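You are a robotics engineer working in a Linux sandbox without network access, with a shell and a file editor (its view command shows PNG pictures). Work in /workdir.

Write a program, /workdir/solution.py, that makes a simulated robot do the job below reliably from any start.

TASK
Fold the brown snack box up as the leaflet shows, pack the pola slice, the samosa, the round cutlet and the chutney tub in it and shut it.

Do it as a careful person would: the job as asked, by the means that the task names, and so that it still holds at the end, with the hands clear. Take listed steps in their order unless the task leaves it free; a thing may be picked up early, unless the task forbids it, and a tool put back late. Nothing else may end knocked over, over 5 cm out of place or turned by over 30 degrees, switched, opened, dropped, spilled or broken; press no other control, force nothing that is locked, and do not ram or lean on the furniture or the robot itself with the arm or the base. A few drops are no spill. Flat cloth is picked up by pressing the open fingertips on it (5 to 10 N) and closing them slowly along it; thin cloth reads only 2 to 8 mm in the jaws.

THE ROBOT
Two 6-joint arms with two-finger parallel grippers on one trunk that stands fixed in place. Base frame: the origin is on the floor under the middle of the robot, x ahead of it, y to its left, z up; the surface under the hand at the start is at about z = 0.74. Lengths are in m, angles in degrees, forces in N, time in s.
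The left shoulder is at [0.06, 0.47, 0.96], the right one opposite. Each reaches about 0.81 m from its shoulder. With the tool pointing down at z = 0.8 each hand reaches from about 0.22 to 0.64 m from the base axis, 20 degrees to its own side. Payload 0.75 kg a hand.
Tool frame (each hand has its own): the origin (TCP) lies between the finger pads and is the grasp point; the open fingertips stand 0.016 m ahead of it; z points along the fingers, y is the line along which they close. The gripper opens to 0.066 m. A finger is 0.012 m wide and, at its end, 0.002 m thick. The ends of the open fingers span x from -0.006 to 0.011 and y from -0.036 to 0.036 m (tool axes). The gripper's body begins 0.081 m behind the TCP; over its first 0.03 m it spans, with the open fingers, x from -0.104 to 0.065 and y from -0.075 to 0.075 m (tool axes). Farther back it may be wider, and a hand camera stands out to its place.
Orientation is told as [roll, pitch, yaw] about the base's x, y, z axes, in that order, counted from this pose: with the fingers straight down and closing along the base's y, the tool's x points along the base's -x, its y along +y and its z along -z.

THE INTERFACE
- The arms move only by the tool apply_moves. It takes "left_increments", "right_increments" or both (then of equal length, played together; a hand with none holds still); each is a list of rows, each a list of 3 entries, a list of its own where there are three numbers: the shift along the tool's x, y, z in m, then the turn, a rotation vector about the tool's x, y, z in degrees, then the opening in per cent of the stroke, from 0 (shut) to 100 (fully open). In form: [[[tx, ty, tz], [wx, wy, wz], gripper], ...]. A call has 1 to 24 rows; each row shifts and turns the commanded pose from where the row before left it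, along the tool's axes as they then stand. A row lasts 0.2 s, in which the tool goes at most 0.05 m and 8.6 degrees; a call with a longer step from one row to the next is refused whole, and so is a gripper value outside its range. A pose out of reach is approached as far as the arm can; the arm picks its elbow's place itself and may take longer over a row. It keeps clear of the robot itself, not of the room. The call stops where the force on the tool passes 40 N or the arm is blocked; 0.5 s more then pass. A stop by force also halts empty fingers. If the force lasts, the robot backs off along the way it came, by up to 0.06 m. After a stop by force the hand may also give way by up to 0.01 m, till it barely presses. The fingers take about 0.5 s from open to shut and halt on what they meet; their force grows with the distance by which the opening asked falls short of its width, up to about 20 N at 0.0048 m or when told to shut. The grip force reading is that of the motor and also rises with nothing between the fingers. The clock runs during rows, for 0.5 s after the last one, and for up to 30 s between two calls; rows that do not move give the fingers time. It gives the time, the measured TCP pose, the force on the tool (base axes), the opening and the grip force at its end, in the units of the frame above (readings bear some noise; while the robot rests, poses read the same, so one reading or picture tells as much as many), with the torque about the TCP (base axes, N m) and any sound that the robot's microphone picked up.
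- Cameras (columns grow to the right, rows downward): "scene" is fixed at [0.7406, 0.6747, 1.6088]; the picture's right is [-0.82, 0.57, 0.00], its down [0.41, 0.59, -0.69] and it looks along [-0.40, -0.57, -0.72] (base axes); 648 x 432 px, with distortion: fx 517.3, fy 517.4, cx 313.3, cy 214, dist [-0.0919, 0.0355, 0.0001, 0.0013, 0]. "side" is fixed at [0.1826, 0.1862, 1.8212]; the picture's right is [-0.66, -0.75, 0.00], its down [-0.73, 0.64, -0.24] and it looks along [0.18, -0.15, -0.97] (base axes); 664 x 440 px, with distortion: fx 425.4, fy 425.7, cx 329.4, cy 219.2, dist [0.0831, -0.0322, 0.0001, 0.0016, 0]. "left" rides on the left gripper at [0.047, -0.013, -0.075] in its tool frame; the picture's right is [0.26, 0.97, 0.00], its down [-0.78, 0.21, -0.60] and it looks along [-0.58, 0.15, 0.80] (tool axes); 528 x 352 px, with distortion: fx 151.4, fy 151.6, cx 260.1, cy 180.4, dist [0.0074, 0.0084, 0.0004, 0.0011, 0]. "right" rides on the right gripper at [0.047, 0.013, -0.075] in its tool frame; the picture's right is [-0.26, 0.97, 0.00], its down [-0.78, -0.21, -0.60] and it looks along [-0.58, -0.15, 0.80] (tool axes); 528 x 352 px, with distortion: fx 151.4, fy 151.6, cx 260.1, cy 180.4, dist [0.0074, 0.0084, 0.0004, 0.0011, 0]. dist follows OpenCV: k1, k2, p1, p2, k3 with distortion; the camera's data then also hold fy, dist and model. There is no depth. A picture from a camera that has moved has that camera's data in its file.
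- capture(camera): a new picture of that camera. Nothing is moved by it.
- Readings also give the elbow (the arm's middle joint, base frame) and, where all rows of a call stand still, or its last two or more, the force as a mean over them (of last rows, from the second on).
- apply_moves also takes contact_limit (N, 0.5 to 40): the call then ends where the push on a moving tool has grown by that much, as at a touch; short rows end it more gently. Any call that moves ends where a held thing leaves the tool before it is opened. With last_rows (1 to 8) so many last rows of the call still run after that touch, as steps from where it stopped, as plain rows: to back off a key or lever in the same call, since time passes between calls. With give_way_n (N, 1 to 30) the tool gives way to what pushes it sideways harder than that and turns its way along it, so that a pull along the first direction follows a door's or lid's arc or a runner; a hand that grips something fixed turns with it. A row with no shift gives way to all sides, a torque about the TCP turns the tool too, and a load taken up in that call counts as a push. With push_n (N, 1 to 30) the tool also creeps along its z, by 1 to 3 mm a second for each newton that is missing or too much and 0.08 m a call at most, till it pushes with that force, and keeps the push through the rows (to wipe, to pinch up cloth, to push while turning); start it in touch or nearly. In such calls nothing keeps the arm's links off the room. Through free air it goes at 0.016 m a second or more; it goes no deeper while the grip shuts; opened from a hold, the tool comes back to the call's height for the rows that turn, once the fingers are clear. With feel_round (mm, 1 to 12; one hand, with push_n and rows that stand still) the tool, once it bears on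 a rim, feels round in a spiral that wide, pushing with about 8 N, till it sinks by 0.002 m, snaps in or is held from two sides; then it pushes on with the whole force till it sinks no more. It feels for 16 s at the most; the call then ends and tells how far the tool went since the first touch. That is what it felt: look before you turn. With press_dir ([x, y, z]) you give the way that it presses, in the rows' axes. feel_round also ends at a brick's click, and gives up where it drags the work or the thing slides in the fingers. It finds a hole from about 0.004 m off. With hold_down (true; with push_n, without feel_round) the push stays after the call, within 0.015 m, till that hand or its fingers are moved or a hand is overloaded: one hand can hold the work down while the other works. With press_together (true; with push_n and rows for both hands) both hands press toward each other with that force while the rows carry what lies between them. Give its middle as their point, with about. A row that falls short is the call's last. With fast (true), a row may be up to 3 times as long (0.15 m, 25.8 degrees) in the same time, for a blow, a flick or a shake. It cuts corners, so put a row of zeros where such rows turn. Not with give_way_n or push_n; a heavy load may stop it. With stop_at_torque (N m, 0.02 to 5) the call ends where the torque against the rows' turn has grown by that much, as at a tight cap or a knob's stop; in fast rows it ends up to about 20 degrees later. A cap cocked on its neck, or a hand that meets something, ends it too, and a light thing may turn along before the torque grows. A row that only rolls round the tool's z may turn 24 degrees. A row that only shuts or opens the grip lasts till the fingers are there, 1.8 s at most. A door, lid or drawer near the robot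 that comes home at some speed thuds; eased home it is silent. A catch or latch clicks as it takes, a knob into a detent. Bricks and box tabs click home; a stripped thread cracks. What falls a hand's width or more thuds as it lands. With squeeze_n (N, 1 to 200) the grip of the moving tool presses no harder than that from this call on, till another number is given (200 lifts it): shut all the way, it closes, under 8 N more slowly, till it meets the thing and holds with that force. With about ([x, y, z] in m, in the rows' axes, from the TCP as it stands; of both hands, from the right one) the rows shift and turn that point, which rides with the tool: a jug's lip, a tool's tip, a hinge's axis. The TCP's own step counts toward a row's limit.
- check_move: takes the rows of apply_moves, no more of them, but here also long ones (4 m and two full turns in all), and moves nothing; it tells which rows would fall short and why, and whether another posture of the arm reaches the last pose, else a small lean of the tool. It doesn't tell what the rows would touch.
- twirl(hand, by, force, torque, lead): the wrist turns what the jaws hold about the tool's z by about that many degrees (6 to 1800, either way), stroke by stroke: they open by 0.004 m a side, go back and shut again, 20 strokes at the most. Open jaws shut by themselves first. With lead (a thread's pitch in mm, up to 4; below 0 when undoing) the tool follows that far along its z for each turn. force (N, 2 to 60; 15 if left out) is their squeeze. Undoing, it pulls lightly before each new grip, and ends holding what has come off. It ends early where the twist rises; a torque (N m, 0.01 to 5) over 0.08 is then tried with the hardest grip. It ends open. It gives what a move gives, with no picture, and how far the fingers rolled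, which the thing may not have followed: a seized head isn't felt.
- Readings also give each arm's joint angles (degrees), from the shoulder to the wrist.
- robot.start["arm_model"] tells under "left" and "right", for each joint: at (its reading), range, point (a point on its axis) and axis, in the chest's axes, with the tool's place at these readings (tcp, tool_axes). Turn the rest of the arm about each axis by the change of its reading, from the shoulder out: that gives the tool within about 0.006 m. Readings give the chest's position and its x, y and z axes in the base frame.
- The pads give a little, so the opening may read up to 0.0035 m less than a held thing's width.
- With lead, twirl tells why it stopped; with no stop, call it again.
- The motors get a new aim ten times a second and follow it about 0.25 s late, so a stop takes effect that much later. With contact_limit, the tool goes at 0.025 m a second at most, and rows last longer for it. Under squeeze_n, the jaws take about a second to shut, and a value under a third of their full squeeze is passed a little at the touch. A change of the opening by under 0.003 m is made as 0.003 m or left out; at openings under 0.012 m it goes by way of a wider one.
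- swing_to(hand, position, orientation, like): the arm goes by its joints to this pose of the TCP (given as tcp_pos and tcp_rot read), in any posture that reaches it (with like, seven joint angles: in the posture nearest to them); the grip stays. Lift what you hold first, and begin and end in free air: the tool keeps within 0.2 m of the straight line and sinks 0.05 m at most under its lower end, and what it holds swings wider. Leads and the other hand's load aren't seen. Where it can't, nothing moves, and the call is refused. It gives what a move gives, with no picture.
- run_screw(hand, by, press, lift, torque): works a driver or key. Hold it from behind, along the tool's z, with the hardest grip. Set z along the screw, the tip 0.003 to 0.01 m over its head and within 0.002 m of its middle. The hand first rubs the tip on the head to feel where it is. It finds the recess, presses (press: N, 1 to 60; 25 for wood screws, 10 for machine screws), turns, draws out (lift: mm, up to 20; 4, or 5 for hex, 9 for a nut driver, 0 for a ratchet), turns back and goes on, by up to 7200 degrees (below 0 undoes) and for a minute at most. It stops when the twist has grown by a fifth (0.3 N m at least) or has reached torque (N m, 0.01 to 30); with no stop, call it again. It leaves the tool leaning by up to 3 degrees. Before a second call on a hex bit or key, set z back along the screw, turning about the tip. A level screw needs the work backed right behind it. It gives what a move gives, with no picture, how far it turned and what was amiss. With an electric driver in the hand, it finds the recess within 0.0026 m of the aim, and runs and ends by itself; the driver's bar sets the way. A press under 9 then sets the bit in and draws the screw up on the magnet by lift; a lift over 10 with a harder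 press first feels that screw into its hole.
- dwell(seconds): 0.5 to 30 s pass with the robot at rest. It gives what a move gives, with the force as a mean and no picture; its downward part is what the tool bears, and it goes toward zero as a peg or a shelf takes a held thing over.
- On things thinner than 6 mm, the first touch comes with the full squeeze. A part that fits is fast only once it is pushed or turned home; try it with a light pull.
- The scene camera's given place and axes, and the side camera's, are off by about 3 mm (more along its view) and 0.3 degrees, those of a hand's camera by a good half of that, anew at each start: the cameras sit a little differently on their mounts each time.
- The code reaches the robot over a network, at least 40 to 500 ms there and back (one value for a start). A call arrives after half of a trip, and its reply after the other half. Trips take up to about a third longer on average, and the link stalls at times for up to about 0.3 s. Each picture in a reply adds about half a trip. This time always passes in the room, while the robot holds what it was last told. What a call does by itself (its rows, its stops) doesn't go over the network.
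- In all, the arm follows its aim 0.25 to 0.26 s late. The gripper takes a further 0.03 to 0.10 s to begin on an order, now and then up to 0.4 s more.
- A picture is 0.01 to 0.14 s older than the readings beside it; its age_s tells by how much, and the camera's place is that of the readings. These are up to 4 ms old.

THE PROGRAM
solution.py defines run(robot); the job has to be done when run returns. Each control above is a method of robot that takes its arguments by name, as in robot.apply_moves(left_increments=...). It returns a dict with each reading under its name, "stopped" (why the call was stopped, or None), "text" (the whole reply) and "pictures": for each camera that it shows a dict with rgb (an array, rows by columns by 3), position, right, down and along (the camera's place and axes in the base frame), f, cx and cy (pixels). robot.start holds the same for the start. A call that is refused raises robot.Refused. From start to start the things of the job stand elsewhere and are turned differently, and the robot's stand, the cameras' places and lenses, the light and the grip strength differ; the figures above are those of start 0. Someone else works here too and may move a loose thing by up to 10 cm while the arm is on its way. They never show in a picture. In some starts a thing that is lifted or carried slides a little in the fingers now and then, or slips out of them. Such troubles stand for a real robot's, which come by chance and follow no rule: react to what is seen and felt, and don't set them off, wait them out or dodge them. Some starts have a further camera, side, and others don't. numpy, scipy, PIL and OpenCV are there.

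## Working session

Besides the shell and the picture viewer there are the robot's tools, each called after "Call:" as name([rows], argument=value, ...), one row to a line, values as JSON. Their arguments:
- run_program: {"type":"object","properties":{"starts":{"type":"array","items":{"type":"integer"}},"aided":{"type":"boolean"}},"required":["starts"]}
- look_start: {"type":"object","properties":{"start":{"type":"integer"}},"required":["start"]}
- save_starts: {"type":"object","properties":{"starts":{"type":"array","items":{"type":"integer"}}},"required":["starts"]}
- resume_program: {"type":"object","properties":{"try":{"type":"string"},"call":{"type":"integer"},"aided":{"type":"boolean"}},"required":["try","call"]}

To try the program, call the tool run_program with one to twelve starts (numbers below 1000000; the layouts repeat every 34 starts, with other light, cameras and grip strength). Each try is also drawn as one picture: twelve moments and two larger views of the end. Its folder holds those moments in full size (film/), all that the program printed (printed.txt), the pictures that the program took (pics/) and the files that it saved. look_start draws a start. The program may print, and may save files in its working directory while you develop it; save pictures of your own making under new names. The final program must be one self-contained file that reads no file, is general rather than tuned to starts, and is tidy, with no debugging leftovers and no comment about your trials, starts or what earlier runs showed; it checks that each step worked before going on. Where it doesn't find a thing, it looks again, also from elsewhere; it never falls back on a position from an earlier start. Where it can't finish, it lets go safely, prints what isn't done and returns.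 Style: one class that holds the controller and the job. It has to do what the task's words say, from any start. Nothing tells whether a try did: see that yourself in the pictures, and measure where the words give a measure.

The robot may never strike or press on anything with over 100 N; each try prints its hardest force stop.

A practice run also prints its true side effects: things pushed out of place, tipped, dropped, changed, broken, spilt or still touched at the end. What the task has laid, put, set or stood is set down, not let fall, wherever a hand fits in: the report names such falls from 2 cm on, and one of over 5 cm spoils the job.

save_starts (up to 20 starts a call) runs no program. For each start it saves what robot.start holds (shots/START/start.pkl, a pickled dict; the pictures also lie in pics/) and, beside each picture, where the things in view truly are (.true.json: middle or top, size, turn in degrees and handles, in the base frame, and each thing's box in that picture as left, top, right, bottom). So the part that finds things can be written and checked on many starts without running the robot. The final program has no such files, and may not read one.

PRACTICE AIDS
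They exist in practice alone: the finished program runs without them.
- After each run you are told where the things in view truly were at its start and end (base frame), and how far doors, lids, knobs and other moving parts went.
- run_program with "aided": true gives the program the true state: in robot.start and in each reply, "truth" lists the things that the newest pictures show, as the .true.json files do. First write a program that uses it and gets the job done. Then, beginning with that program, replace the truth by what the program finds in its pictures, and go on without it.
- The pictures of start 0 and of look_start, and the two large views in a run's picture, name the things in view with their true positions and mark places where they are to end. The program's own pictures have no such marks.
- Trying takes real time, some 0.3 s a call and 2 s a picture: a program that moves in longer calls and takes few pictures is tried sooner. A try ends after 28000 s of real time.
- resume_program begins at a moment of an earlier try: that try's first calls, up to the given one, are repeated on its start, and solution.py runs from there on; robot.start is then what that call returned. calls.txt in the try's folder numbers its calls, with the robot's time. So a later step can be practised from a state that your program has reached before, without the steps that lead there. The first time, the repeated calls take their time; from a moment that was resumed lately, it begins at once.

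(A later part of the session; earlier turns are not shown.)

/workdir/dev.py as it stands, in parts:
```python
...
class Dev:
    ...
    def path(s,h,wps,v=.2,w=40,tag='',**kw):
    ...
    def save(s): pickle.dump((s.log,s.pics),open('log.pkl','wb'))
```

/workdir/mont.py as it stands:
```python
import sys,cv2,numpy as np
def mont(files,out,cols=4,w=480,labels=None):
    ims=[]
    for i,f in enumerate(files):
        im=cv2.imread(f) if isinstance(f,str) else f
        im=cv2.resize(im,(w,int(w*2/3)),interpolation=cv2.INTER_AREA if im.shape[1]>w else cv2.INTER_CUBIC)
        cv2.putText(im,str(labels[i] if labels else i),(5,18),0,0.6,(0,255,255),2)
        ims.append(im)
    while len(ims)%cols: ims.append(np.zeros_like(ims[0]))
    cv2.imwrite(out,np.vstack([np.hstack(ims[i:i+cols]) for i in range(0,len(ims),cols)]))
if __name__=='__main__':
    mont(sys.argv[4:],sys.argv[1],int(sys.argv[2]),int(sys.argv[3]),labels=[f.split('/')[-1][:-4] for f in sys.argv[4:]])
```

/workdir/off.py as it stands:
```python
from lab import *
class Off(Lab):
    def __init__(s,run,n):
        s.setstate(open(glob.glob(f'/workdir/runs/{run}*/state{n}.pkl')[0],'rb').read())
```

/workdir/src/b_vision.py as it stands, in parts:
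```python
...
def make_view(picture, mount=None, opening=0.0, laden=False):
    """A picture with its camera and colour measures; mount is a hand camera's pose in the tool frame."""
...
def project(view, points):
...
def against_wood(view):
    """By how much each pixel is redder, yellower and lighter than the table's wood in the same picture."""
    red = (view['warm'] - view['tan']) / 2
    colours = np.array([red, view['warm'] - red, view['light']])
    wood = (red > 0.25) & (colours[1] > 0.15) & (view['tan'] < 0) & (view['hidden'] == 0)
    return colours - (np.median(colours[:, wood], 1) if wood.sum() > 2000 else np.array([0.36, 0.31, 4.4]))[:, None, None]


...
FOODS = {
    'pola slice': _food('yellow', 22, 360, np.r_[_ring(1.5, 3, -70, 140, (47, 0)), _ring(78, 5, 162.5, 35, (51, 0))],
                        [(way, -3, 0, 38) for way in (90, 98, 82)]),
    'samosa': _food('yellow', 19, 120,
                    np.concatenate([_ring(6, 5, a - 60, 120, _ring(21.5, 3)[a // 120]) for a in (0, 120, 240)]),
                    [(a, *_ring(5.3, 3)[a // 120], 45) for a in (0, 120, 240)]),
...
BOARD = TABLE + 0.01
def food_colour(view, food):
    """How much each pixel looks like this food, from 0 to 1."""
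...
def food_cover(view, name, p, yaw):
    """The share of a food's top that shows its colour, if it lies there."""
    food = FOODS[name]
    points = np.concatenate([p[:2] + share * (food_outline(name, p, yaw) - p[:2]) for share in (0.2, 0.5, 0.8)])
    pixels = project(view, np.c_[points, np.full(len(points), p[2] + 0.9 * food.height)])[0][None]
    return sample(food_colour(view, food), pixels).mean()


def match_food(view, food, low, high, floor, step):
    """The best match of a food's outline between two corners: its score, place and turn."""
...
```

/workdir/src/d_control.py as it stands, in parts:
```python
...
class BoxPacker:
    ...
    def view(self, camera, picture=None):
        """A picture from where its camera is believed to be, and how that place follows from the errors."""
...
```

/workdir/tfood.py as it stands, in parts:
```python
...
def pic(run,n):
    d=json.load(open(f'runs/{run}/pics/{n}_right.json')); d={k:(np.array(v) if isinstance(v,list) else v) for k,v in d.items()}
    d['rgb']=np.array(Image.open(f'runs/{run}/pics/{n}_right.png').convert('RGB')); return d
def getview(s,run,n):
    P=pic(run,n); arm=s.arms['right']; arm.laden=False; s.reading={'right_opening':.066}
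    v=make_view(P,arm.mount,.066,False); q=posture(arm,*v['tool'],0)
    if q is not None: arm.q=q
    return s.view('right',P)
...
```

```bash
cd /workdir && cat src/g_pack.py; cat tfood.py; cat sum.sh show.sh res.sh fresh.sh
```

```text
    # ------------------------------------------------------------ packing

    def spot_food(self, name, views, low, high, step=0.002):
        """The clearest sight of a food between two corners, on whatever it lies, or None."""
        view, seen = max(((view, match_food(view, FOODS[name], low, high, BOARD, step)) for view in views),
                         key=lambda pair: pair[1].score)
        if seen.score < 0.55:
            return None
        around = np.c_[seen.p[:2] + _ring(0.04), np.full(24, BOARD)]
        pixels = project(view, around)[0][None]
        white = (sample(view['warm'], pixels, 1.0) < 0.3) & (sample(view['light'], pixels) > 4.4)
        inside = abs(self.in_box(seen.p[:2])).max() < 0.095
        if inside or white.mean() < 0.15:
            seen = match_food(view, FOODS[name], seen.p - 0.015, seen.p + 0.015, TABLE + CARD * inside, step)
        seen.inside = inside
        return seen

    def find_food(self, name, hint=None):
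        """Find a food with the fixed cameras or by looking over the table, and then from close by."""
        hand, low, high = 'right', (0.2, -0.55), (0.78, 0.3)
        for point in (hint, None, (0.35, -0.2), (0.55, -0.2), self.box['p'], (0.4, -0.4), (0.6, -0.35), (0.3, -0.05)):
            if point is not None:
                self.view_from(hand, np.r_[point[:2], TABLE], 0.1 if point is hint else 0.17)
            if point is hint:
                seen = hint is not None and self.spot_food(name, [self.view(hand)], hint - 0.05, hint + 0.05)
            else:
                views = [self.view(camera) for camera in (hand, *self.fixed)[point is None:]]
                seen = self.spot_food(name, views, low, high)
                if seen:
                    self.view_from(hand, seen.p, 0.1)
                    seen = self.spot_food(name, [self.view(hand)], seen.p - 0.05, seen.p + 0.05)
            if seen:
                return seen
        raise Failure(f'the {name} is not to be seen')

    def food_shift(self, name, seen):
        """Make sure from right above a food that it still lies as seen; a steep view also tells by how much that is off."""
        view, period = self.view('right'), FOODS[name].period
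        if unit(view['position'] - seen.p)[2] < 0.77:
            again = food_cover(view, name, seen.p, seen.yaw) > 0.3 and seen
        else:
            again = self.spot_food(name, [view], seen.p - 0.012, seen.p + 0.012, 0.001)
        self.trace('right', f'again {again and (again.p - seen.p, again.yaw - seen.yaw, again.score)} {unit(view["position"] - seen.p)[2]:.2f}')
        if not again or abs((again.yaw - seen.yaw + period / 2) % period - period / 2) > 15:
            raise Failure(f'the {name} has moved')
        return again.p - seen.p

    def in_box(self, points):
        """Points of the table's plane in the box's frame."""
        return (points - self.box['p'][:2]) @ self.box['R'][:2, :2]

    def plan_carry(self, name, seen):
        """The easiest grip on a food with which it can also be set down in a free part of the box."""
        arm, food = self.arms['right'], FOODS[name]
        card = card_points(self.box)
        packed = [self.box['p'][:2] + outline @ self.box['R'][:2, :2].T for outline in self.packed.values()]
        around = np.concatenate([card[card[:, 2] > TABLE + 0.012]] + [np.c_[outline, np.full(len(outline), TABLE + z)]
                                                                      for outline in packed for z in (0.01, 0.025)])
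        spots = [spot for spot in (self.at(x, y, CARD) for x, y in SPOTS)
                 if all(gap(outline, [spot]) > 0.025 for outline in packed)]
        options = sorted(((lean, tilt) for lean in (0, 12, -12, 22, -22, 30, -30, 37, -37, 43, -43)
                          for tilt in (0, 8, -8, 15, -15, 22, -22)), key=lambda way: abs(way[0]) + 4 * abs(way[1]))

        def grip(p, yaw, way, middle, lean, tilt):
            R = turn(Z, yaw + way - 90) @ turn(X, tilt) @ turn(Y, lean) @ DOWN
            point = p + turn(Z, yaw) @ middle + (0.011 + 0.012 * np.sin(np.radians(abs(tilt)))) * Z
            return dict(p=point - R @ [0.003, 0, 0.009], R=R)

        def effort(pose, opening, rise):
            """How awkward it is to go down to a pose, or None where that is out of reach or touches something."""
            if np.linalg.norm(pose['p'] - 0.19 * pose['R'][:, 2] - arm.points[1]) > 0.68:
                return None
            if any(hand_gap(pose, opening, around - up * Z) < 0.005 for up in (0, 0.015, 0.03)):
                return None
            joints = track(arm, [pose, dict(pose, p=pose['p'] + rise * Z)], 14)
            return None if joints is None else abs(np.degrees(joints[0, 5])) / 6 - min(np.degrees(joints[0, 2]), 60)

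        @functools.cache
        def picks(lean, tilt):
            found = [(cost, way + flip, middle, width) for way, middle, width in food.grips for flip in (0, 180)
                     if (cost := effort(grip(seen.p, seen.yaw, way + flip, middle, lean, tilt), width + 0.014, 0.04)) is not None]
            return sorted(found, key=lambda pick: pick[0])[:2]

        for spot in spots:
            for lean, tilt in options:
                for _, way, middle, width in picks(lean, tilt):
                    places = []
                    for yaw in range(0, 360, 15):
                        local = food_outline(name, np.zeros(3), yaw - yaw_of(self.box['R']))
                        p = spot - self.box['R'] @ np.r_[(local.max(0) + local.min(0)) / 2, 0]
                        outline, pose = food_outline(name, p, yaw), grip(p, yaw, way, middle, lean, tilt / 2)
                        if (abs(self.in_box(outline)).max() < 0.083 and all(gap(other, outline) > 0.005 for other in packed)
                                and (cost := effort(pose, width + 0.012, 0.06)) is not None):
                            places.append((cost, yaw, pose))
                    if places:
                        return (grip(seen.p, seen.yaw, way, middle, lean, tilt),
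                                min(places, key=lambda place: place[:2])[2], width)
        raise Failure(f'the {name} cannot be reached')

    def set_down(self, pose):
        """Lower a held food until it rests, let it go and draw the fingers out."""
        hand = 'right'
        self.follow(hand, [dict(pose, p=pose['p'] + 0.05 * Z)], speed=0.08)
        self.settle(hand)
        self.follow(hand, [dict(p=pose['p'] + 0.015 * Z)], speed=0.08)
        self.follow(hand, [dict(p=pose['p'] - 0.0015 * Z), dict(rows=2)], speed=0.03)
        self.trace(hand, 'set')
        self.follow(hand, [dict(opening=max(self.reading[hand + '_opening'], 0.03) + 0.011, rows=5)], squeeze_n=200)
        self.arms[hand].laden = False
        p, R = self.aimed(hand)
        self.follow(hand, [dict(p=p - 0.03 * R[:, 2]), dict(p=p - 0.03 * R[:, 2] + 0.045 * Z)], speed=0.07)

    def carry(self, name, seen):
        """Take a food gently to its place in the box and set it down; returns that place."""
        hand = 'right'
        pick, place, width = self.plan_carry(name, seen)
        self.travel(hand, pick['p'] + 0.04 * Z, pick['R'], STROKE)
        self.settle(hand)
        pick['p'] = pick['p'] + self.food_shift(name, seen)
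        self.follow(hand, [dict(p=pick['p'] + 0.026 * Z, opening=min(STROKE, width + (0.014 if seen.inside else 0.024)))],
                    speed=0.06)
        self.settle(hand)
        self.follow(hand, [pick], speed=0.05)
        short = self.pose(hand)[0][2] - pick['p'][2]
        if short > 0.011:
            raise Failure(f'the fingers do not get down beside the {name}')
        if short > 0.0015:
            self.settle(hand, 0.002, 2)
        self.follow(hand, [dict(opening=0, rows=9)], squeeze_n=4)
        self.trace(hand, 'grip')

        def check_grip():
            if self.reading[hand + '_opening'] < 0.55 * width:
                raise Failure(f'the {name} is not in the fingers')

        check_grip()
        self.arms[hand].laden, planned = True, self.box
        try:
            self.follow(hand, [dict(p=pick['p'] + 0.012 * Z)], speed=0.04)
            check_grip()
            self.travel(hand, place['p'] + 0.06 * Z, place['R'], None, place['p'][2] + 0.085 - TABLE, True)
            check_grip()
            self.look(hand)
            swivel = self.box['R'] @ planned['R'].T
            place = dict(p=self.box['p'] + swivel @ (place['p'] - planned['p']), R=swivel @ place['R'])
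            if (self.box['p'][0] < self.table_edge + 0.04
                    or track(self.arms[hand], [dict(place, p=place['p'] + 0.05 * Z), place], 10) is None):
                raise Failure('the box has moved')
        except Failure:
            self.follow(hand, [dict(opening=0, rows=3)], squeeze_n=4)
            self.fallen = self.reading[hand + '_opening'] < 0.55 * width
            if not self.fallen:
                self.travel(hand, pick['p'] + 0.05 * Z, pick['R'], None, 0.11, True)
                self.set_down(pick)
            raise
        self.set_down(place)
        return place['p']

    def pack(self, name):
        """Bring a food into the box, and see that it lies there."""
        self.place_box('packing')
        seen = self.find_food(name)
        self.trace('right', f'seen {name} {seen.score:.2f} {seen.p} {seen.yaw}')
        if self.fallen or abs(self.in_box(food_outline(name, seen.p, seen.yaw))).max() > 0.088:
            self.fallen = False
            seen = self.find_food(name, self.carry(name, seen))
            self.trace('right', f'seen {name} {seen.score:.2f} {seen.p} {seen.yaw}')
        outline = self.in_box(food_outline(name, seen.p, seen.yaw))
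        if abs(outline).max() > 0.094:
            raise Failure(f'the {name} is not in the box')
        self.packed[name] = outline

from off import *
import json
from PIL import Image
def pic(run,n):
    d=json.load(open(f'runs/{run}/pics/{n}_right.json')); d={k:(np.array(v) if isinstance(v,list) else v) for k,v in d.items()}
    d['rgb']=np.array(Image.open(f'runs/{run}/pics/{n}_right.png').convert('RGB')); return d
def getview(s,run,n):
    P=pic(run,n); arm=s.arms['right']; arm.laden=False; s.reading={'right_opening':.066}
    v=make_view(P,arm.mount,.066,False); q=posture(arm,*v['tool'],0)
    if q is not None: arm.q=q
    return s.view('right',P)
if __name__=='__main__':
    s=Off('128_start32',772); F=FOODS['pola slice']
    for n in (842,849,912,916,923,983,987):
        v=getview(s,'134_start32',n); out=[]
        for sk in (0,.01,.016,.02):
            F.skirt=sk; c=np.array([.548,-.155]); m=match_food(v,F,c-.025,c+.025,BOARD,.001); out.append(f'{I(m.p[:2]*1e3)} {m.yaw} {m.score:.2f}')
        print(n,I(v['position']*1e3),' | '.join(out))
#!/bin/bash
# usage: sum.sh RUN
for r in runs/$1_*; do echo "## $r $(grep -c FIT $r/out.txt) fits, $(grep -c BADFIT $r/out.txt) bad, $(grep -c weak $r/out.txt) weak, $(grep -c '!!' $r/out.txt) stops; $(grep dump $r/out.txt | tail -1) $(grep -E 'GAVE|DONE' $r/out.txt)"; grep -E "TROUBLE|Error|^ +[a-z_<>]+ <" $r/out.txt | sed 's/Failure//; s/) l .*/)/' | cut -c1-110 | head -12; grep "home" $r/out.txt | tail -1 | sed 's/.* o / home o /' | cut -c1-60; done
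#!/bin/bash
awk -v a=$2 -v b=$3 '($1+0>=a && $1+0<=b) || (($1=="!!"||$1=="~~") && $2>=a && $2<=b)' runs/$1/out.txt | sed 's/apply_moves stopped in//; s/the commanded.*//' | cut -c1-${4:-115}
#!/bin/bash
# usage: res.sh upto tries  -> solution.py resumes from a dump
cat > /workdir/solution.py <<EOT
import sys; sys.path.insert(0,'/workdir')
from lab import *
def run(robot):
    s=Lab(robot,*which(robot)); s.go($1,${2:-3})
EOT
#!/bin/bash
cat > /workdir/solution.py <<EOT
import sys; sys.path.insert(0,'/workdir')
from lab import *
def run(robot):
    Lab(robot).go($1,${2:-3})
EOT
```

```bash
cd /workdir && grep -nE "seen|again|TROUBLE|dump" runs/137_start1037/out.txt | tail -30 | cut -c1-200; ls runs/137_start1037/pics | grep png | tail -12; sed -n '/^FOODS/,$p' src/b_vision.py
```

```text
19:dump 25 step 1 real 34s
126:dump 241 step 2 real 261s
148:dump 285 step 3 real 342s
178:dump 338 step 4 real 404s
211:dump 399 step 5 real 493s
244:dump 448 step 6 real 543s
372:dump 709 step 7 real 821s
381:dump 725 step 8 real 849s
387:739 seen pola slice 0.91 [ 0.538 -0.204  0.75 ] 80 r 154,-268,109 e -1,-1,-1 F -5,-3,0 o 65.9 back=32 T=379,55,0
388:743 again None 1.00 r 157,-269,67 e 0,0,0 F 0,1,3 o 65.9 
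389:743 TROUBLE Failure('the pola slice has moved') l -79,546,261 e -2,0,1 F 2,1,0 o 65.9 
393:757 seen pola slice 0.91 [ 0.538 -0.204  0.75 ] 80 r 158,-269,109 e 0,-4,-1 F -6,-3,0 o 65.9 
394:761 again None 0.99 r 160,-269,67 e 0,-1,0 F 0,0,0 o 65.9 
395:761 TROUBLE Failure('the pola slice has moved') l -82,545,261 e -3,0,1 F 1,0,1 o 65.9 
399:775 seen pola slice 0.91 [ 0.538 -0.204  0.75 ] 80 r 156,-264,111 e -1,0,1 F -6,-3,-1 o 65.9 
400:780 again None 0.99 r 160,-268,67 e 1,0,-1 F 1,0,1 o 65.9 
401:780 TROUBLE Failure('the pola slice has moved') l -81,546,261 e -3,0,1 F 0,0,0 o 65.9 
405:794 seen pola slice 0.91 [ 0.538 -0.204  0.75 ] 80 r 157,-266,110 e -1,-2,0 F -6,-3,0 o 65.9 
406:802 again None 0.99 r 161,-268,68 e 1,-1,1 F 5,2,-3 o 65.9 
407:802 TROUBLE Failure('the pola slice has moved') l -82,546,261 e -3,0,1 F 0,-1,0 o 65.9 
411:816 seen pola slice 0.90 [ 0.536 -0.204  0.75 ] 80 r 160,-266,108 e 2,-2,-2 F -6,-4,0 o 65.9 
412:824 again None 0.99 r 158,-269,68 e 0,-1,1 F -2,-2,1 o 65.9 
413:824 TROUBLE Failure('the pola slice has moved') l -82,545,262 e -3,0,2 F 0,0,0 o 65.9 
417:838 seen pola slice 0.91 [ 0.538 -0.204  0.75 ] 80 r 157,-269,110 e 0,-3,0 F -6,-3,0 o 65.9 
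418:843 again None 0.99 r 159,-267,68 e 0,1,0 F 0,0,0 o 65.9 
419:843 TROUBLE Failure('the pola slice has moved') l -81,545,262 e -3,0,2 F 0,0,0 o 65.9 
423:857 seen pola slice 0.91 [ 0.538 -0.204  0.75 ] 80 r 158,-266,112 e 0,-2,2 F -6,-4,0 o 65.9 
424:865 again None 0.99 r 159,-267,68 e -1,1,0 F 0,1,-3 o 65.9 
425:865 TROUBLE Failure('the pola slice has moved') l -82,545,262 e -3,0,2 F -1,0,0 o 65.9 
876_right.png
881_right.png
884_scene.png
885_side.png
887_right.png
888_scene.png
889_side.png
891_right.png
892_scene.png
893_side.png
895_right.png
903_right.png
FOODS = {
    'pola slice': _food('yellow', 22, 360, np.r_[_ring(1.5, 3, -70, 140, (47, 0)), _ring(78, 5, 162.5, 35, (51, 0))],
                        [(way, -3, 0, 38) for way in (90, 98, 82)]),
    'samosa': _food('yellow', 19, 120,
                    np.concatenate([_ring(6, 5, a - 60, 120, _ring(21.5, 3)[a // 120]) for a in (0, 120, 240)]),
                    [(a, *_ring(5.3, 3)[a // 120], 45) for a in (0, 120, 240)]),
    'round cutlet': _food('red', 19, 1, _ring(24.5), [(a, 0, 0, 50) for a in range(0, 180, 15)]),
    'chutney tub': _food('green', 23, 1, _ring(23.5), [(a, 0, 0, 47) for a in range(0, 180, 15)]),
}
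BOARD = TABLE + 0.01


def food_colour(view, food):
    """How much each pixel looks like this food, from 0 to 1."""
    red, yellow, _ = against_wood(view)
    ramps = dict(yellow=[(yellow - 0.1) / 0.1, (red + 0.3) / 0.06, (view['tan'] - 0.02) / 0.08],
                 red=[(red - 0.04) / 0.07, (0.3 - yellow) / 0.08],
                 green=[(-0.33 - red) / 0.1, (yellow + 0.08) / 0.1])[food.colour]
    return np.prod(np.clip(ramps, 0, 1), 0).astype('f') * (view['hidden'] == 0)


def food_cover(view, name, p, yaw):
    """The share of a food's top that shows its colour, if it lies there."""
    food = FOODS[name]
    points = np.concatenate([p[:2] + share * (food_outline(name, p, yaw) - p[:2]) for share in (0.2, 0.5, 0.8)])
    pixels = project(view, np.c_[points, np.full(len(points), p[2] + 0.9 * food.height)])[0][None]
    return sample(food_colour(view, food), pixels).mean()


def match_food(view, food, low, high, floor, step):
    """The best match of a food's outline between two corners: its score, place and turn."""
    half = int(0.07 / step)
    low, high = np.array(low[:2]) - half * step, np.array(high[:2]) + (half + 1) * step
    colour = sample(food_colour(view, food), ground_pixels(view, low, high, floor + 0.9 * food.height, step))

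    def best(food, colour):
        found = []
        for yaw in range(0, food.period, 3 if step < 0.002 else 8):
            corners = (food.outline @ turn(Z, yaw)[:2, :2].T / step + half) * 16
            inside = cv2.fillConvexPoly(np.zeros((2 * half + 1,) * 2, 'u1'), corners.astype(np.int32), 1, shift=4)
            ring = (inside == 0) & (cv2.distanceTransform(1 - inside, cv2.DIST_L2, 5) < 0.016 / step)
            scores = cv2.matchTemplate(colour, ((inside - 0.6 * ring) / inside.sum()).astype('f'), cv2.TM_CCORR)
            found.append(cv2.minMaxLoc(scores)[1::2] + (yaw,))
        return max(found)

    for _ in range(3):
        score, (column, row), yaw = best(food, colour)
        around = np.pad(colour, half // 3)[row:row + 2 * (half + half // 3), column:column + 2 * (half + half // 3)]
        if all(best(rival, around)[0] < score for rival in FOODS.values()
               if rival.colour == food.colour and rival is not food):
            return SimpleNamespace(score=score, p=np.r_[low + (np.array([column, row]) + half) * step, floor], yaw=yaw)
        cv2.circle(colour, (column + half, row + half), int(0.04 / step), 0, -1)
    return SimpleNamespace(score=0.0, p=np.r_[low, floor], yaw=0)


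def food_outline(name, p, yaw):
    return p[:2] + FOODS[name].outline @ turn(Z, yaw)[:2, :2].T


def gap(outline, points):
    """The least distance of points from an outline, negative inside it."""
    return min((-cv2.pointPolygonTest(outline.astype('f') * 1000, tuple(point[:2] * 1000), True) / 1000
                for point in points), default=1.0)
```

```bash
cd /workdir && ls runs/137_start1037/pics | grep right.png | awk -F_ '$1>=755 && $1<=800' | tr '\n' ' '; sed -n 225,300p src/b_vision.py
```

```text
773_right.png 777_right.png 781_right.png 787_right.png 791_right.png 795_right.png 799_right.png         for width in np.geomspace(max(2.0, 1.2 * reach), max(1.5, 0.4 * reach), 5):
            trust = weights / (1 + ((offsets - rows @ change) / width) ** 2) ** 2
            normal = (rows.T * trust) @ rows + np.eye(len(play))
            change = np.linalg.solve(normal, (rows.T * trust) @ offsets - scaled)
        scaled += change
        state = play @ scaled
    found = np.minimum(weights, counted) * (abs(offsets - rows @ change) < 2.5)
    support = {name: (4 * found[panels == i].sum(), 4 * counted[panels == i].sum()) for i, name in enumerate(NAMES)}
    return state, play @ np.linalg.solve(normal, play.T), support


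def fold_score(views, box, name):
    """How well the edges of the panels that a crease moves lie on edges in the pictures; the lid may hide any panel."""
    frames, score = panel_frames(box), 0.0
    for view in views:
        rims = visible_rims(view, frames)
        own = (MOVED_BY[RIM_PANEL[rims['index']], CREASES.index(name)] | (name == 'back')) & ~rims['crease']
        if own.any():
            rims = {key: value[own] for key, value in rims.items()}
            offset, clear = find_edges(view, rims, 4)
            shown = sample(view['known'], rims['pixel'][:, None])[:, 0] > 0.9
            score += np.sum(rims['weight'] * (clear / (1 + (offset / 2.5) ** 2) - 0.25 * shown))
    return score


def ground_pixels(view, low, high, z, step):
    """Pixels of a level grid of points between two corners; rows run along y and columns along x."""
    x, y = (np.arange(a, b, step) for a, b in zip(low, high))
    pixels, depth = project(view, np.stack(np.broadcast_arrays(x[None, :], y[:, None], z), -1))
    return np.where(depth[..., None] > 0.02, pixels, -10)


def against_wood(view):
    """By how much each pixel is redder, yellower and lighter than the table's wood in the same picture."""
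    red = (view['warm'] - view['tan']) / 2
    colours = np.array([red, view['warm'] - red, view['light']])
    wood = (red > 0.25) & (colours[1] > 0.15) & (view['tan'] < 0) & (view['hidden'] == 0)
    return colours - (np.median(colours[:, wood], 1) if wood.sum() > 2000 else np.array([0.36, 0.31, 4.4]))[:, None, None]


def materials(view):
    """Masks of the pixels that show card, that show card or wood, and that show anything but the dark robot."""
    red, yellow, light = against_wood(view)
    known = (view['hidden'] == 0) & ((light > -0.25) | (view['warm'] > 0.45))
    brown = known & (view['warm'] > 0.27) & (yellow < 0.16)
    return [mask.astype('f') for mask in (brown & (yellow - red > 0.08), brown, known)]


def search_box(views, box, low, high, yaws, step=0.004):
    """The box moved to the place between two corners, and the turn, at which its outline best covers the card seen."""
    half = int(0.5 / step)
    low, high = np.array(low[:2]) - half * step, np.array(high[:2]) + (half + 1) * step
    middle, found = np.r_[(low + high) / 2, TABLE + CARD / 2], []
    signs = [sample(2 * view['card'] - view['known'], ground_pixels(view, low, high, TABLE, step)) for view in views]
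    for yaw in yaws:
        frames, scores = panel_frames(dict(box, p=middle, R=turn(Z, yaw))), 0
        for view, sign in zip(views, signs):
            inside = np.zeros((2 * half + 1,) * 2, 'u1')
            for name, (R, t) in frames.items():
                sight = PANELS[name]['outline'] @ R.T + t - view['position']
                shadow = view['position'] + sight * (TABLE - view['position'][2]) / np.minimum(sight[:, 2:], -0.03)
                cv2.fillConvexPoly(inside, np.round((shadow - middle)[:, :2] / step + half).astype(np.int32), 1)
            around = cv2.dilate(inside, np.ones((int(0.06 / step),) * 2))
            scores = scores + cv2.matchTemplate(sign, 2 * inside.astype('f') - around, cv2.TM_CCORR)
        found.append(cv2.minMaxLoc(scores)[1::2] + (yaw,))
    _, cell, yaw = max(found)
    return dict(box, p=np.r_[low + (np.array(cell) + half) * step, middle[2]], R=turn(Z, yaw))


def map_table(views, box, step=0.005):
    """The x of the table's near edge, and a function that tells how far points are from other things on the table."""
    low, high = np.array([0.1, -0.5]), np.array([0.9, 0.9])
    bare = np.max([sample(cv2.erode(view['brown'], np.ones((3, 3))), ground_pixels(view, low, high, TABLE, step))
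                   for view in views], 0) > 0.5
    bare = cv2.morphologyEx(bare.astype('u1'), cv2.MORPH_OPEN, np.ones((7, 7)))
    _, parts = cv2.connectedComponents(cv2.morphologyEx(bare, cv2.MORPH_CLOSE, np.ones((2, 2))), connectivity=4)
```

```bash
cd /workdir && ls runs/137_start1037/pics | grep right.png | awk -F_ '$1>=735 && $1<=800' | tr '\n' ' '; python3 mont.py v/m.png 2 700 runs/137_start1037/pics/773_right.png runs/137_start1037/pics/777_right.png runs/137_start1037/pics/781_right.png runs/137_start1037/pics/787_right.png
```

```text
750_right.png 773_right.png 777_right.png 781_right.png 787_right.png 791_right.png 795_right.png 799_right.png 
```

View /workdir/v/m.png

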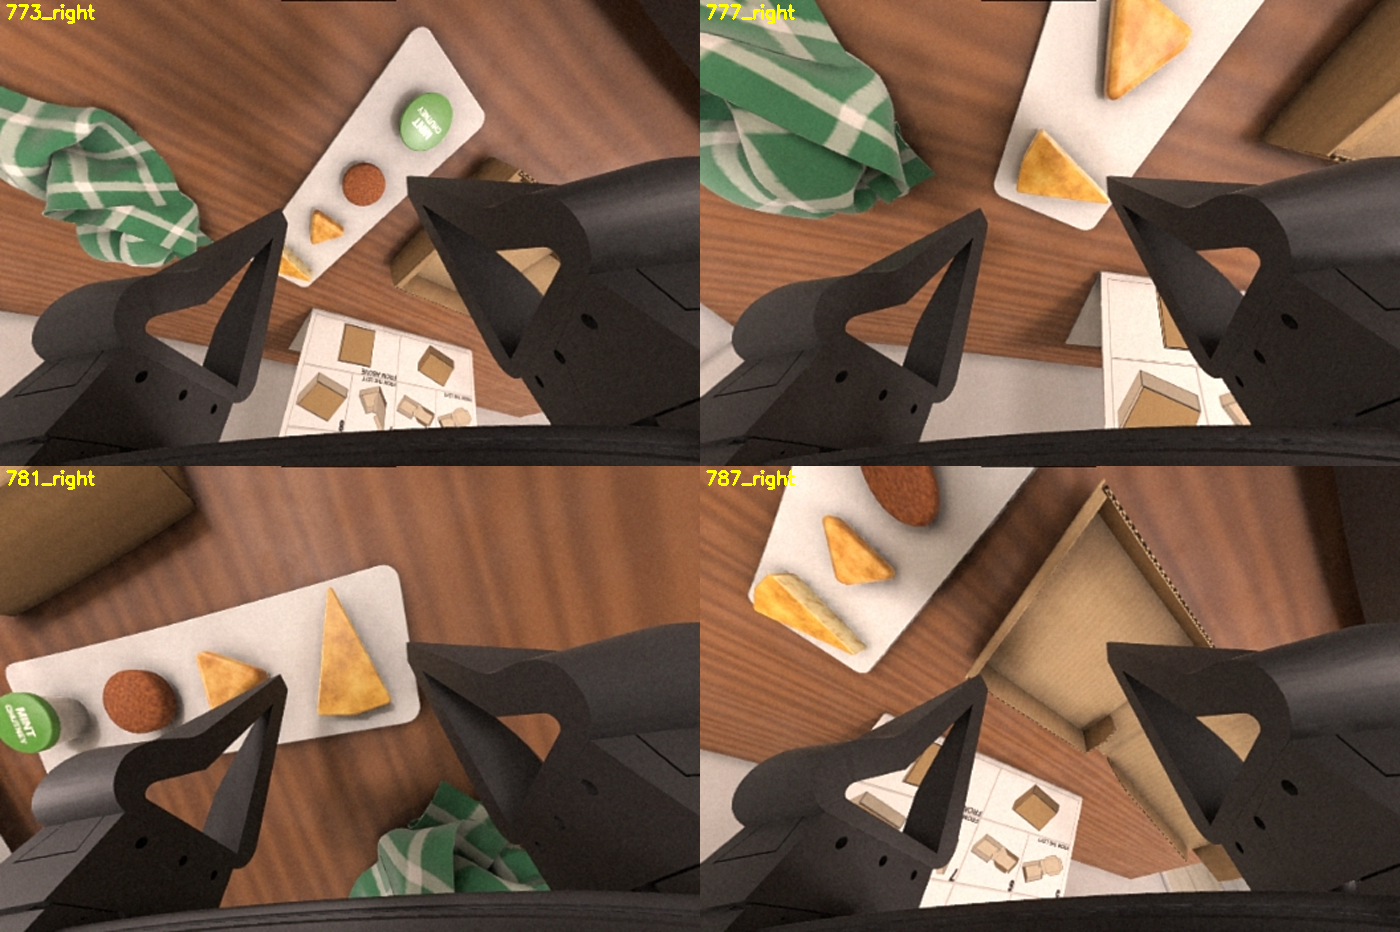

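```bash
cd /workdir && cat > t37.py <<'EOF'
from tfood import *
s=Off('137_start1037',725); F=FOODS['pola slice']
ims=[]
for n in (777,781,795,799):
    v=getview(s,'137_start1037',n)
    c=np.array([.538,-.204,BOARD])
    col=food_colour(v,F)
    red,yellow,light=against_wood(v)
    px=project(v,c+np.array([0,0,.02]))[0]
    print(n,I(v['position']*1e3),px, [round(float(a[int(px[1]),int(px[0])]),2) for a in (red,yellow,light,v['tan'],v['warm'])], food_cover(v,'pola slice',c,80))
    for w in (.012,.03):
        m=match_food(v,F,c-w,c+w,BOARD,.001); print('  ',I(m.p[:2]*1e3),m.yaw,round(m.score,2))
        m=match_food(v,FOODS['samosa'],c-w,c+w,BOARD,.001); print('   sam',I(m.p[:2]*1e3),m.yaw,round(m.score,2))
    ims.append(np.hstack([np.array(Image.open(f'runs/137_start1037/pics/{n}_right.png').convert('RGB')),np.dstack([col*255]*3).astype('u1')]))
Image.fromarray(np.vstack(ims[:2]+ims[3:])).save('v/m.png')
EOF
python3 t37.py
```

```text
777 485,-224,927 [267.0023 134.6285] [-0.04, 0.47, 0.42, 0.43, 1.15] 1.0
   537,-204 78 0.95
   sam 456,-286 0 0.0
   537,-204 78 0.95
   sam 549,-180 102 0.1
781 549,-214,898 [263.1874 153.9472] [-0.07, 0.25, 0.55, 0.24, 0.88] 0.719263
   456,-286 0 0.0
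   sam 534,-213 81 0.82
   438,-304 0 0.0
   sam 534,-213 81 0.82
795 486,-225,926 [267.4808 134.1503] [-0.04, 0.44, 0.43, 0.4, 1.12] 1.0
   537,-204 78 0.95
   sam 456,-286 0 0.0
   537,-204 78 0.95
   sam 550,-180 102 0.1
799 549,-215,898 [262.4902 153.5939] [-0.07, 0.24, 0.55, 0.23, 0.87] 0.75231344
   456,-286 0 0.0
   sam 534,-213 78 0.82
   438,-304 0 0.0
   sam 534,-213 78 0.82
```

View /workdir/v/m.png

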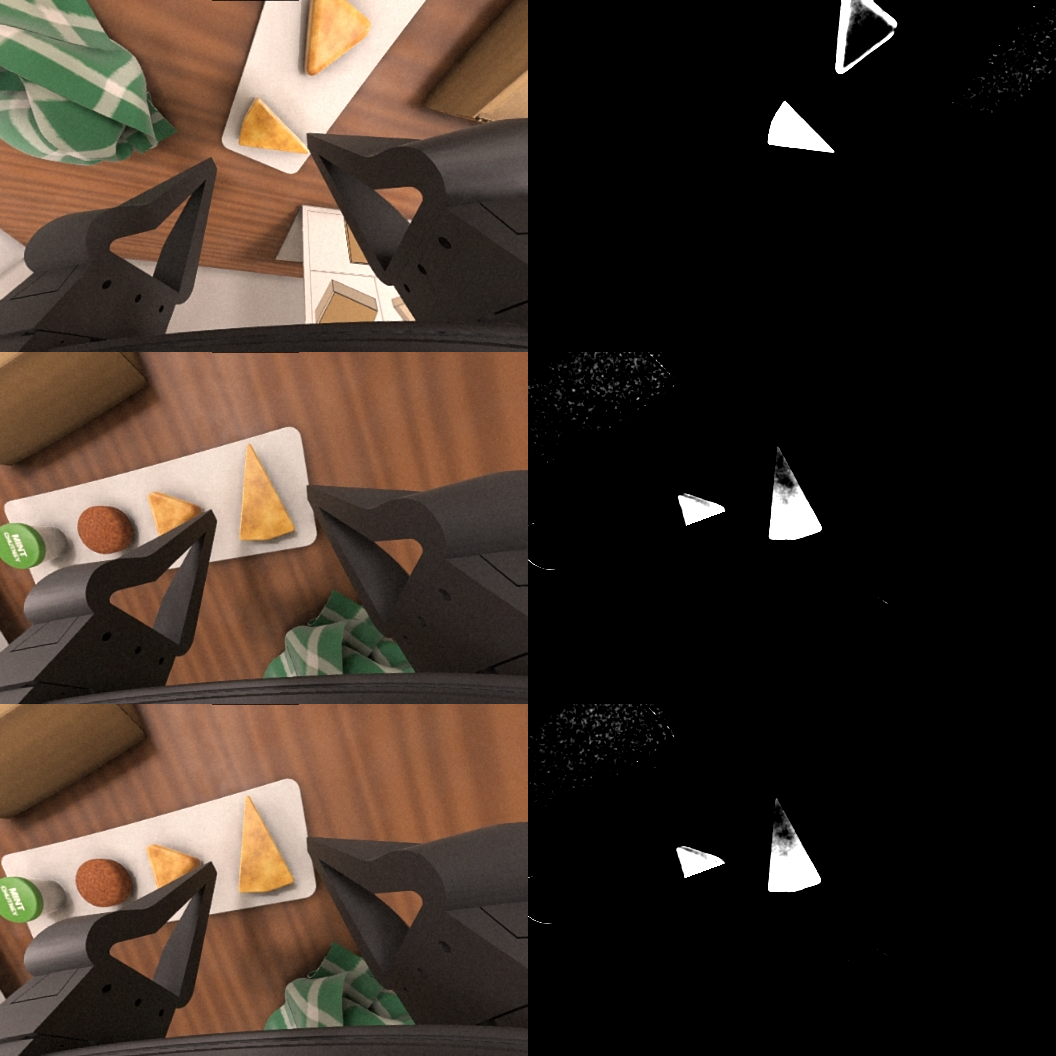

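```bash
cd /workdir && sed -n '/^def make_view/,/^def /p' src/b_vision.py; cat > t37b.py <<'EOF'
from tfood import *
s=Off('137_start1037',725); F=FOODS['pola slice']
def st(v,x,y,r=3):
    red,yellow,light=against_wood(v)
    return [round(float(a[y-r:y+r,x-r:x+r].mean()),2) for a in (red,yellow,light,v['tan'],v['warm'],v['light'])]
v=getview(s,'137_start1037',781)
print('red yellow light tan warm L')
for n,(x,y) in dict(tip=(254,115),tip2=(257,130),mid=(263,160),board=(285,110),wood=(400,80),card=(50,40)).items(): print(n,st(v,x,y))
v=getview(s,'137_start1037',777)
for n,(x,y) in dict(sam=(330,25),sam2=(320,45),pola=(262,130),card=(490,50),cardin=(510,100)).items(): print(n,st(v,x,y))
v=getview(s,'137_start1037',787)
for n,(x,y) in dict(base=(280,120),base2=(300,80),lid=(335,235),lid2=(400,190)).items(): print(n,st(v,x,y))
EOF
python3 t37b.py; ls runs | tail -30 | tr '\n' ' '; df -h . | tail -1
```

```text
def make_view(picture, mount=None, opening=0.0, laden=False):
    """A picture with its camera and colour measures; mount is a hand camera's pose in the tool frame."""
    position, axes = camera_pose(picture)
    tool = None if mount is None else (position - axes.T @ mount[1] @ mount[0], axes.T @ mount[1])
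    smooth = cv2.GaussianBlur(picture['rgb'].astype('f'), (0, 0), 0.7)
    red, green, blue = np.moveaxis(np.log(smooth + 10), -1, 0)
    view = dict(position=position, axes=axes,
                focus=np.array([picture['f'], picture.get('fy', picture['f'])]),
                centre=np.array([picture['cx'], picture['cy']]),
                dist=np.array(picture.get('dist', [0] * 5), float),
                rgb=smooth, tan=2 * green - red - blue, warm=red - blue, light=green,
                hidden=np.zeros(red.shape, 'f'), tool=tool)
    if tool is not None:
        for side in (-1, 1):
            corners = tool[0] + finger_points(side, opening) @ tool[1].T
            between = np.concatenate([corners[:, None] * t + corners * (1 - t) for t in (0, 0.25, 0.5)])
            pixels, _ = project(view, between.reshape(-1, 3))
            cv2.fillConvexPoly(view['hidden'], cv2.convexHull(np.round(pixels).astype(np.int32)), 1)
        if laden:
            pixels, _ = project(view, tool[0] + np.c_[_ring(0.045), np.full(24, 0.005)] @ tool[1].T)
            cv2.fillConvexPoly(view['hidden'], cv2.convexHull(np.round(pixels).astype(np.int32)), 1)
        view['hidden'] = cv2.dilate(view['hidden'], np.ones((7, 7)))
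    view['card'], view['brown'], view['known'] = materials(view)
    return view


def project(view, points):
red yellow light tan warm L
tip [-0.11, 0.1, 0.65, 0.13, 0.7, 5.26]
tip2 [-0.08, 0.1, 0.53, 0.09, 0.73, 5.14]
mid [-0.1, 0.28, 0.58, 0.29, 0.89, 5.19]
board [-0.3, -0.25, 0.74, -0.03, 0.16, 5.35]
wood [0.03, 0.06, 0.06, -0.05, 0.8, 4.67]
card [-0.07, 0.09, -0.11, 0.08, 0.72, 4.5]
sam [-0.1, 0.1, 0.62, 0.13, 0.71, 5.28]
sam2 [-0.17, 0.11, 0.68, 0.2, 0.67, 5.34]
pola [-0.03, 0.52, 0.35, 0.47, 1.21, 5.02]
card [-0.08, 0.08, -0.25, 0.09, 0.72, 4.42]
cardin [-0.15, -0.01, 0.43, 0.07, 0.56, 5.09]
base [-0.16, -0.0, 0.44, 0.07, 0.56, 5.11]
base2 [-0.14, -0.01, 0.24, 0.05, 0.56, 4.91]
lid [-0.16, -0.01, 0.3, 0.07, 0.55, 4.97]
lid2 [-0.17, -0.03, 0.27, 0.06, 0.52, 4.94]
130_start29 131_start29 132_start29 133_start29 134_start32 135_start26 136_start1020 136_start1021 136_start1022 136_start1023 136_start1024 136_start1025 136_start1026 136_start1027 136_start1028 136_start1029 136_start1030 136_start1031 137_start1024 137_start1032 137_start1033 137_start1034 137_start1035 137_start1036 137_start1037 137_start1038 137_start1039 137_start1040 137_start1041 137_start1045 /dev/vda        252G   16G   66G  20% /
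```

```bash
cd /workdir && cat > t37c.py <<'EOF'
from tfood import *
import glob,os,sys
K,L0=float(sys.argv[1]),float(sys.argv[2])
s=Off('137_start1037',725); F=FOODS['pola slice']
def new(view):
    red, yellow, light = against_wood(view)
    ramps=[(yellow + K*np.maximum(light-L0,0) - 0.1) / 0.1, (red + 0.3) / 0.06, (view['tan'] - 0.02) / 0.08]
    return np.prod(np.clip(ramps, 0, 1), 0).astype('f') * (view['hidden'] == 0)
res=[]
for run in sorted(glob.glob('runs/13[67]_*')):
    run=os.path.basename(run)
    ns=sorted(int(os.path.basename(f).split('_')[0]) for f in glob.glob(f'runs/{run}/pics/*_right.png'))
    best=None
    for n in [n for n in ns if n>700][::2]:
        try: P=pic(run,n)
        except Exception as e: continue
        v=make_view(P,s.arms['right'].mount,.066,False)
        a,b=food_colour(v,F),new(v); d=(b-a).sum()
        if best is None or d>best[0]: best=(d,run,n,P['rgb'],a,b)
    if best: res.append(best)
res.sort(key=lambda r:-r[0])
print([(int(r[0]),r[1],r[2]) for r in res])
rows=[np.hstack([r[3],np.dstack([r[5]*255,r[4]*255,r[4]*255]).astype('u1')]) for r in res[:8]]
Image.fromarray(np.hstack([np.vstack(rows[:4]),np.vstack(rows[4:])])).resize((1584,1056)).save('v/m.png')
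EOF
python3 t37c.py 0.4 0.35
```

```text
[(14090, '136_start1024', 1062), (12921, '137_start1040', 907), (10599, '137_start1032', 926), (10143, '137_start1041', 925), (8887, '137_start1038', 891), (8865, '136_start1021', 946), (8578, '136_start1029', 958), (7611, '137_start1024', 873), (7012, '136_start1025', 944), (6529, '136_start1030', 890), (6482, '137_start1036', 871), (6044, '136_start1023', 749), (5565, '136_start1026', 881), (5547, '137_start1034', 862), (4605, '136_start1028', 935), (4443, '136_start1020', 889), (3989, '137_start1039', 970), (3812, '136_start1027', 940), (2178, '136_start1031', 896), (1932, '137_start1035', 906), (1749, '137_start1037', 795), (1210, '137_start1045', 1011), (845, '136_start1022', 701)]
```

View /workdir/v/m.png

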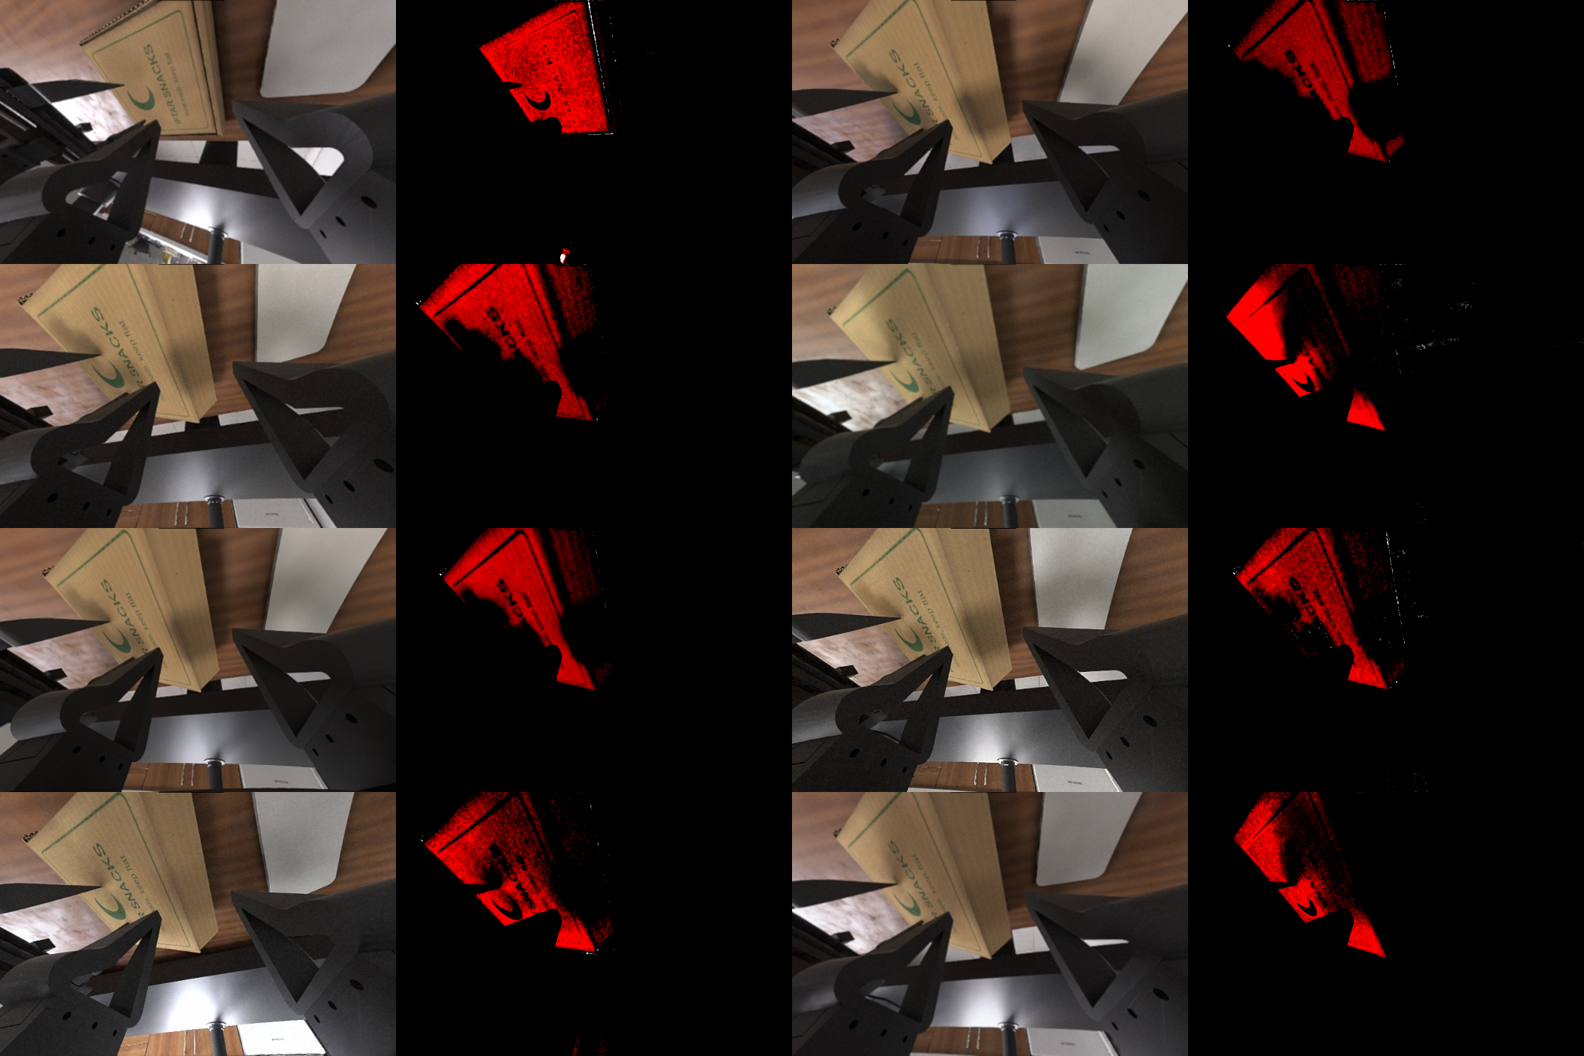

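```bash
cd /workdir && python3 - <<'EOF'
import re
s=open('t37c.py').read()
s=s.replace("for n in [n for n in ns if n>700][::2]:","lo=[n for n in ns if n>600]\n    gaps=[(b-a,a) for a,b in zip(lo,lo[1:])]\n    start=max(gaps)[1] if gaps else 0\n    for n in [n for n in ns if n>start+1][:-4]:")
open('t37c.py','w').write(s)
EOF
python3 t37c.py 0.4 0.35
```

```text
[(8446, '137_start1024', 1069), (2572, '136_start1024', 1114), (1749, '137_start1037', 795)]Traceback (most recent call last):
  File "/workdir/t37c.py", line 27, in <module>
    Image.fromarray(np.hstack([np.vstack(rows[:4]),np.vstack(rows[4:])])).resize((1584,1056)).save('v/m.png')
                                                   ~~~~~~~~~^^^^^^^^^^
    return _nx.concatenate(arrs, 0, dtype=dtype, casting=casting)
           ~~~~~~~~~~~~~~~^^^^^^^^^^^^^^^^^^^^^^^^^^^^^^^^^^^^^^^
ValueError: need at least one array to concatenate
```

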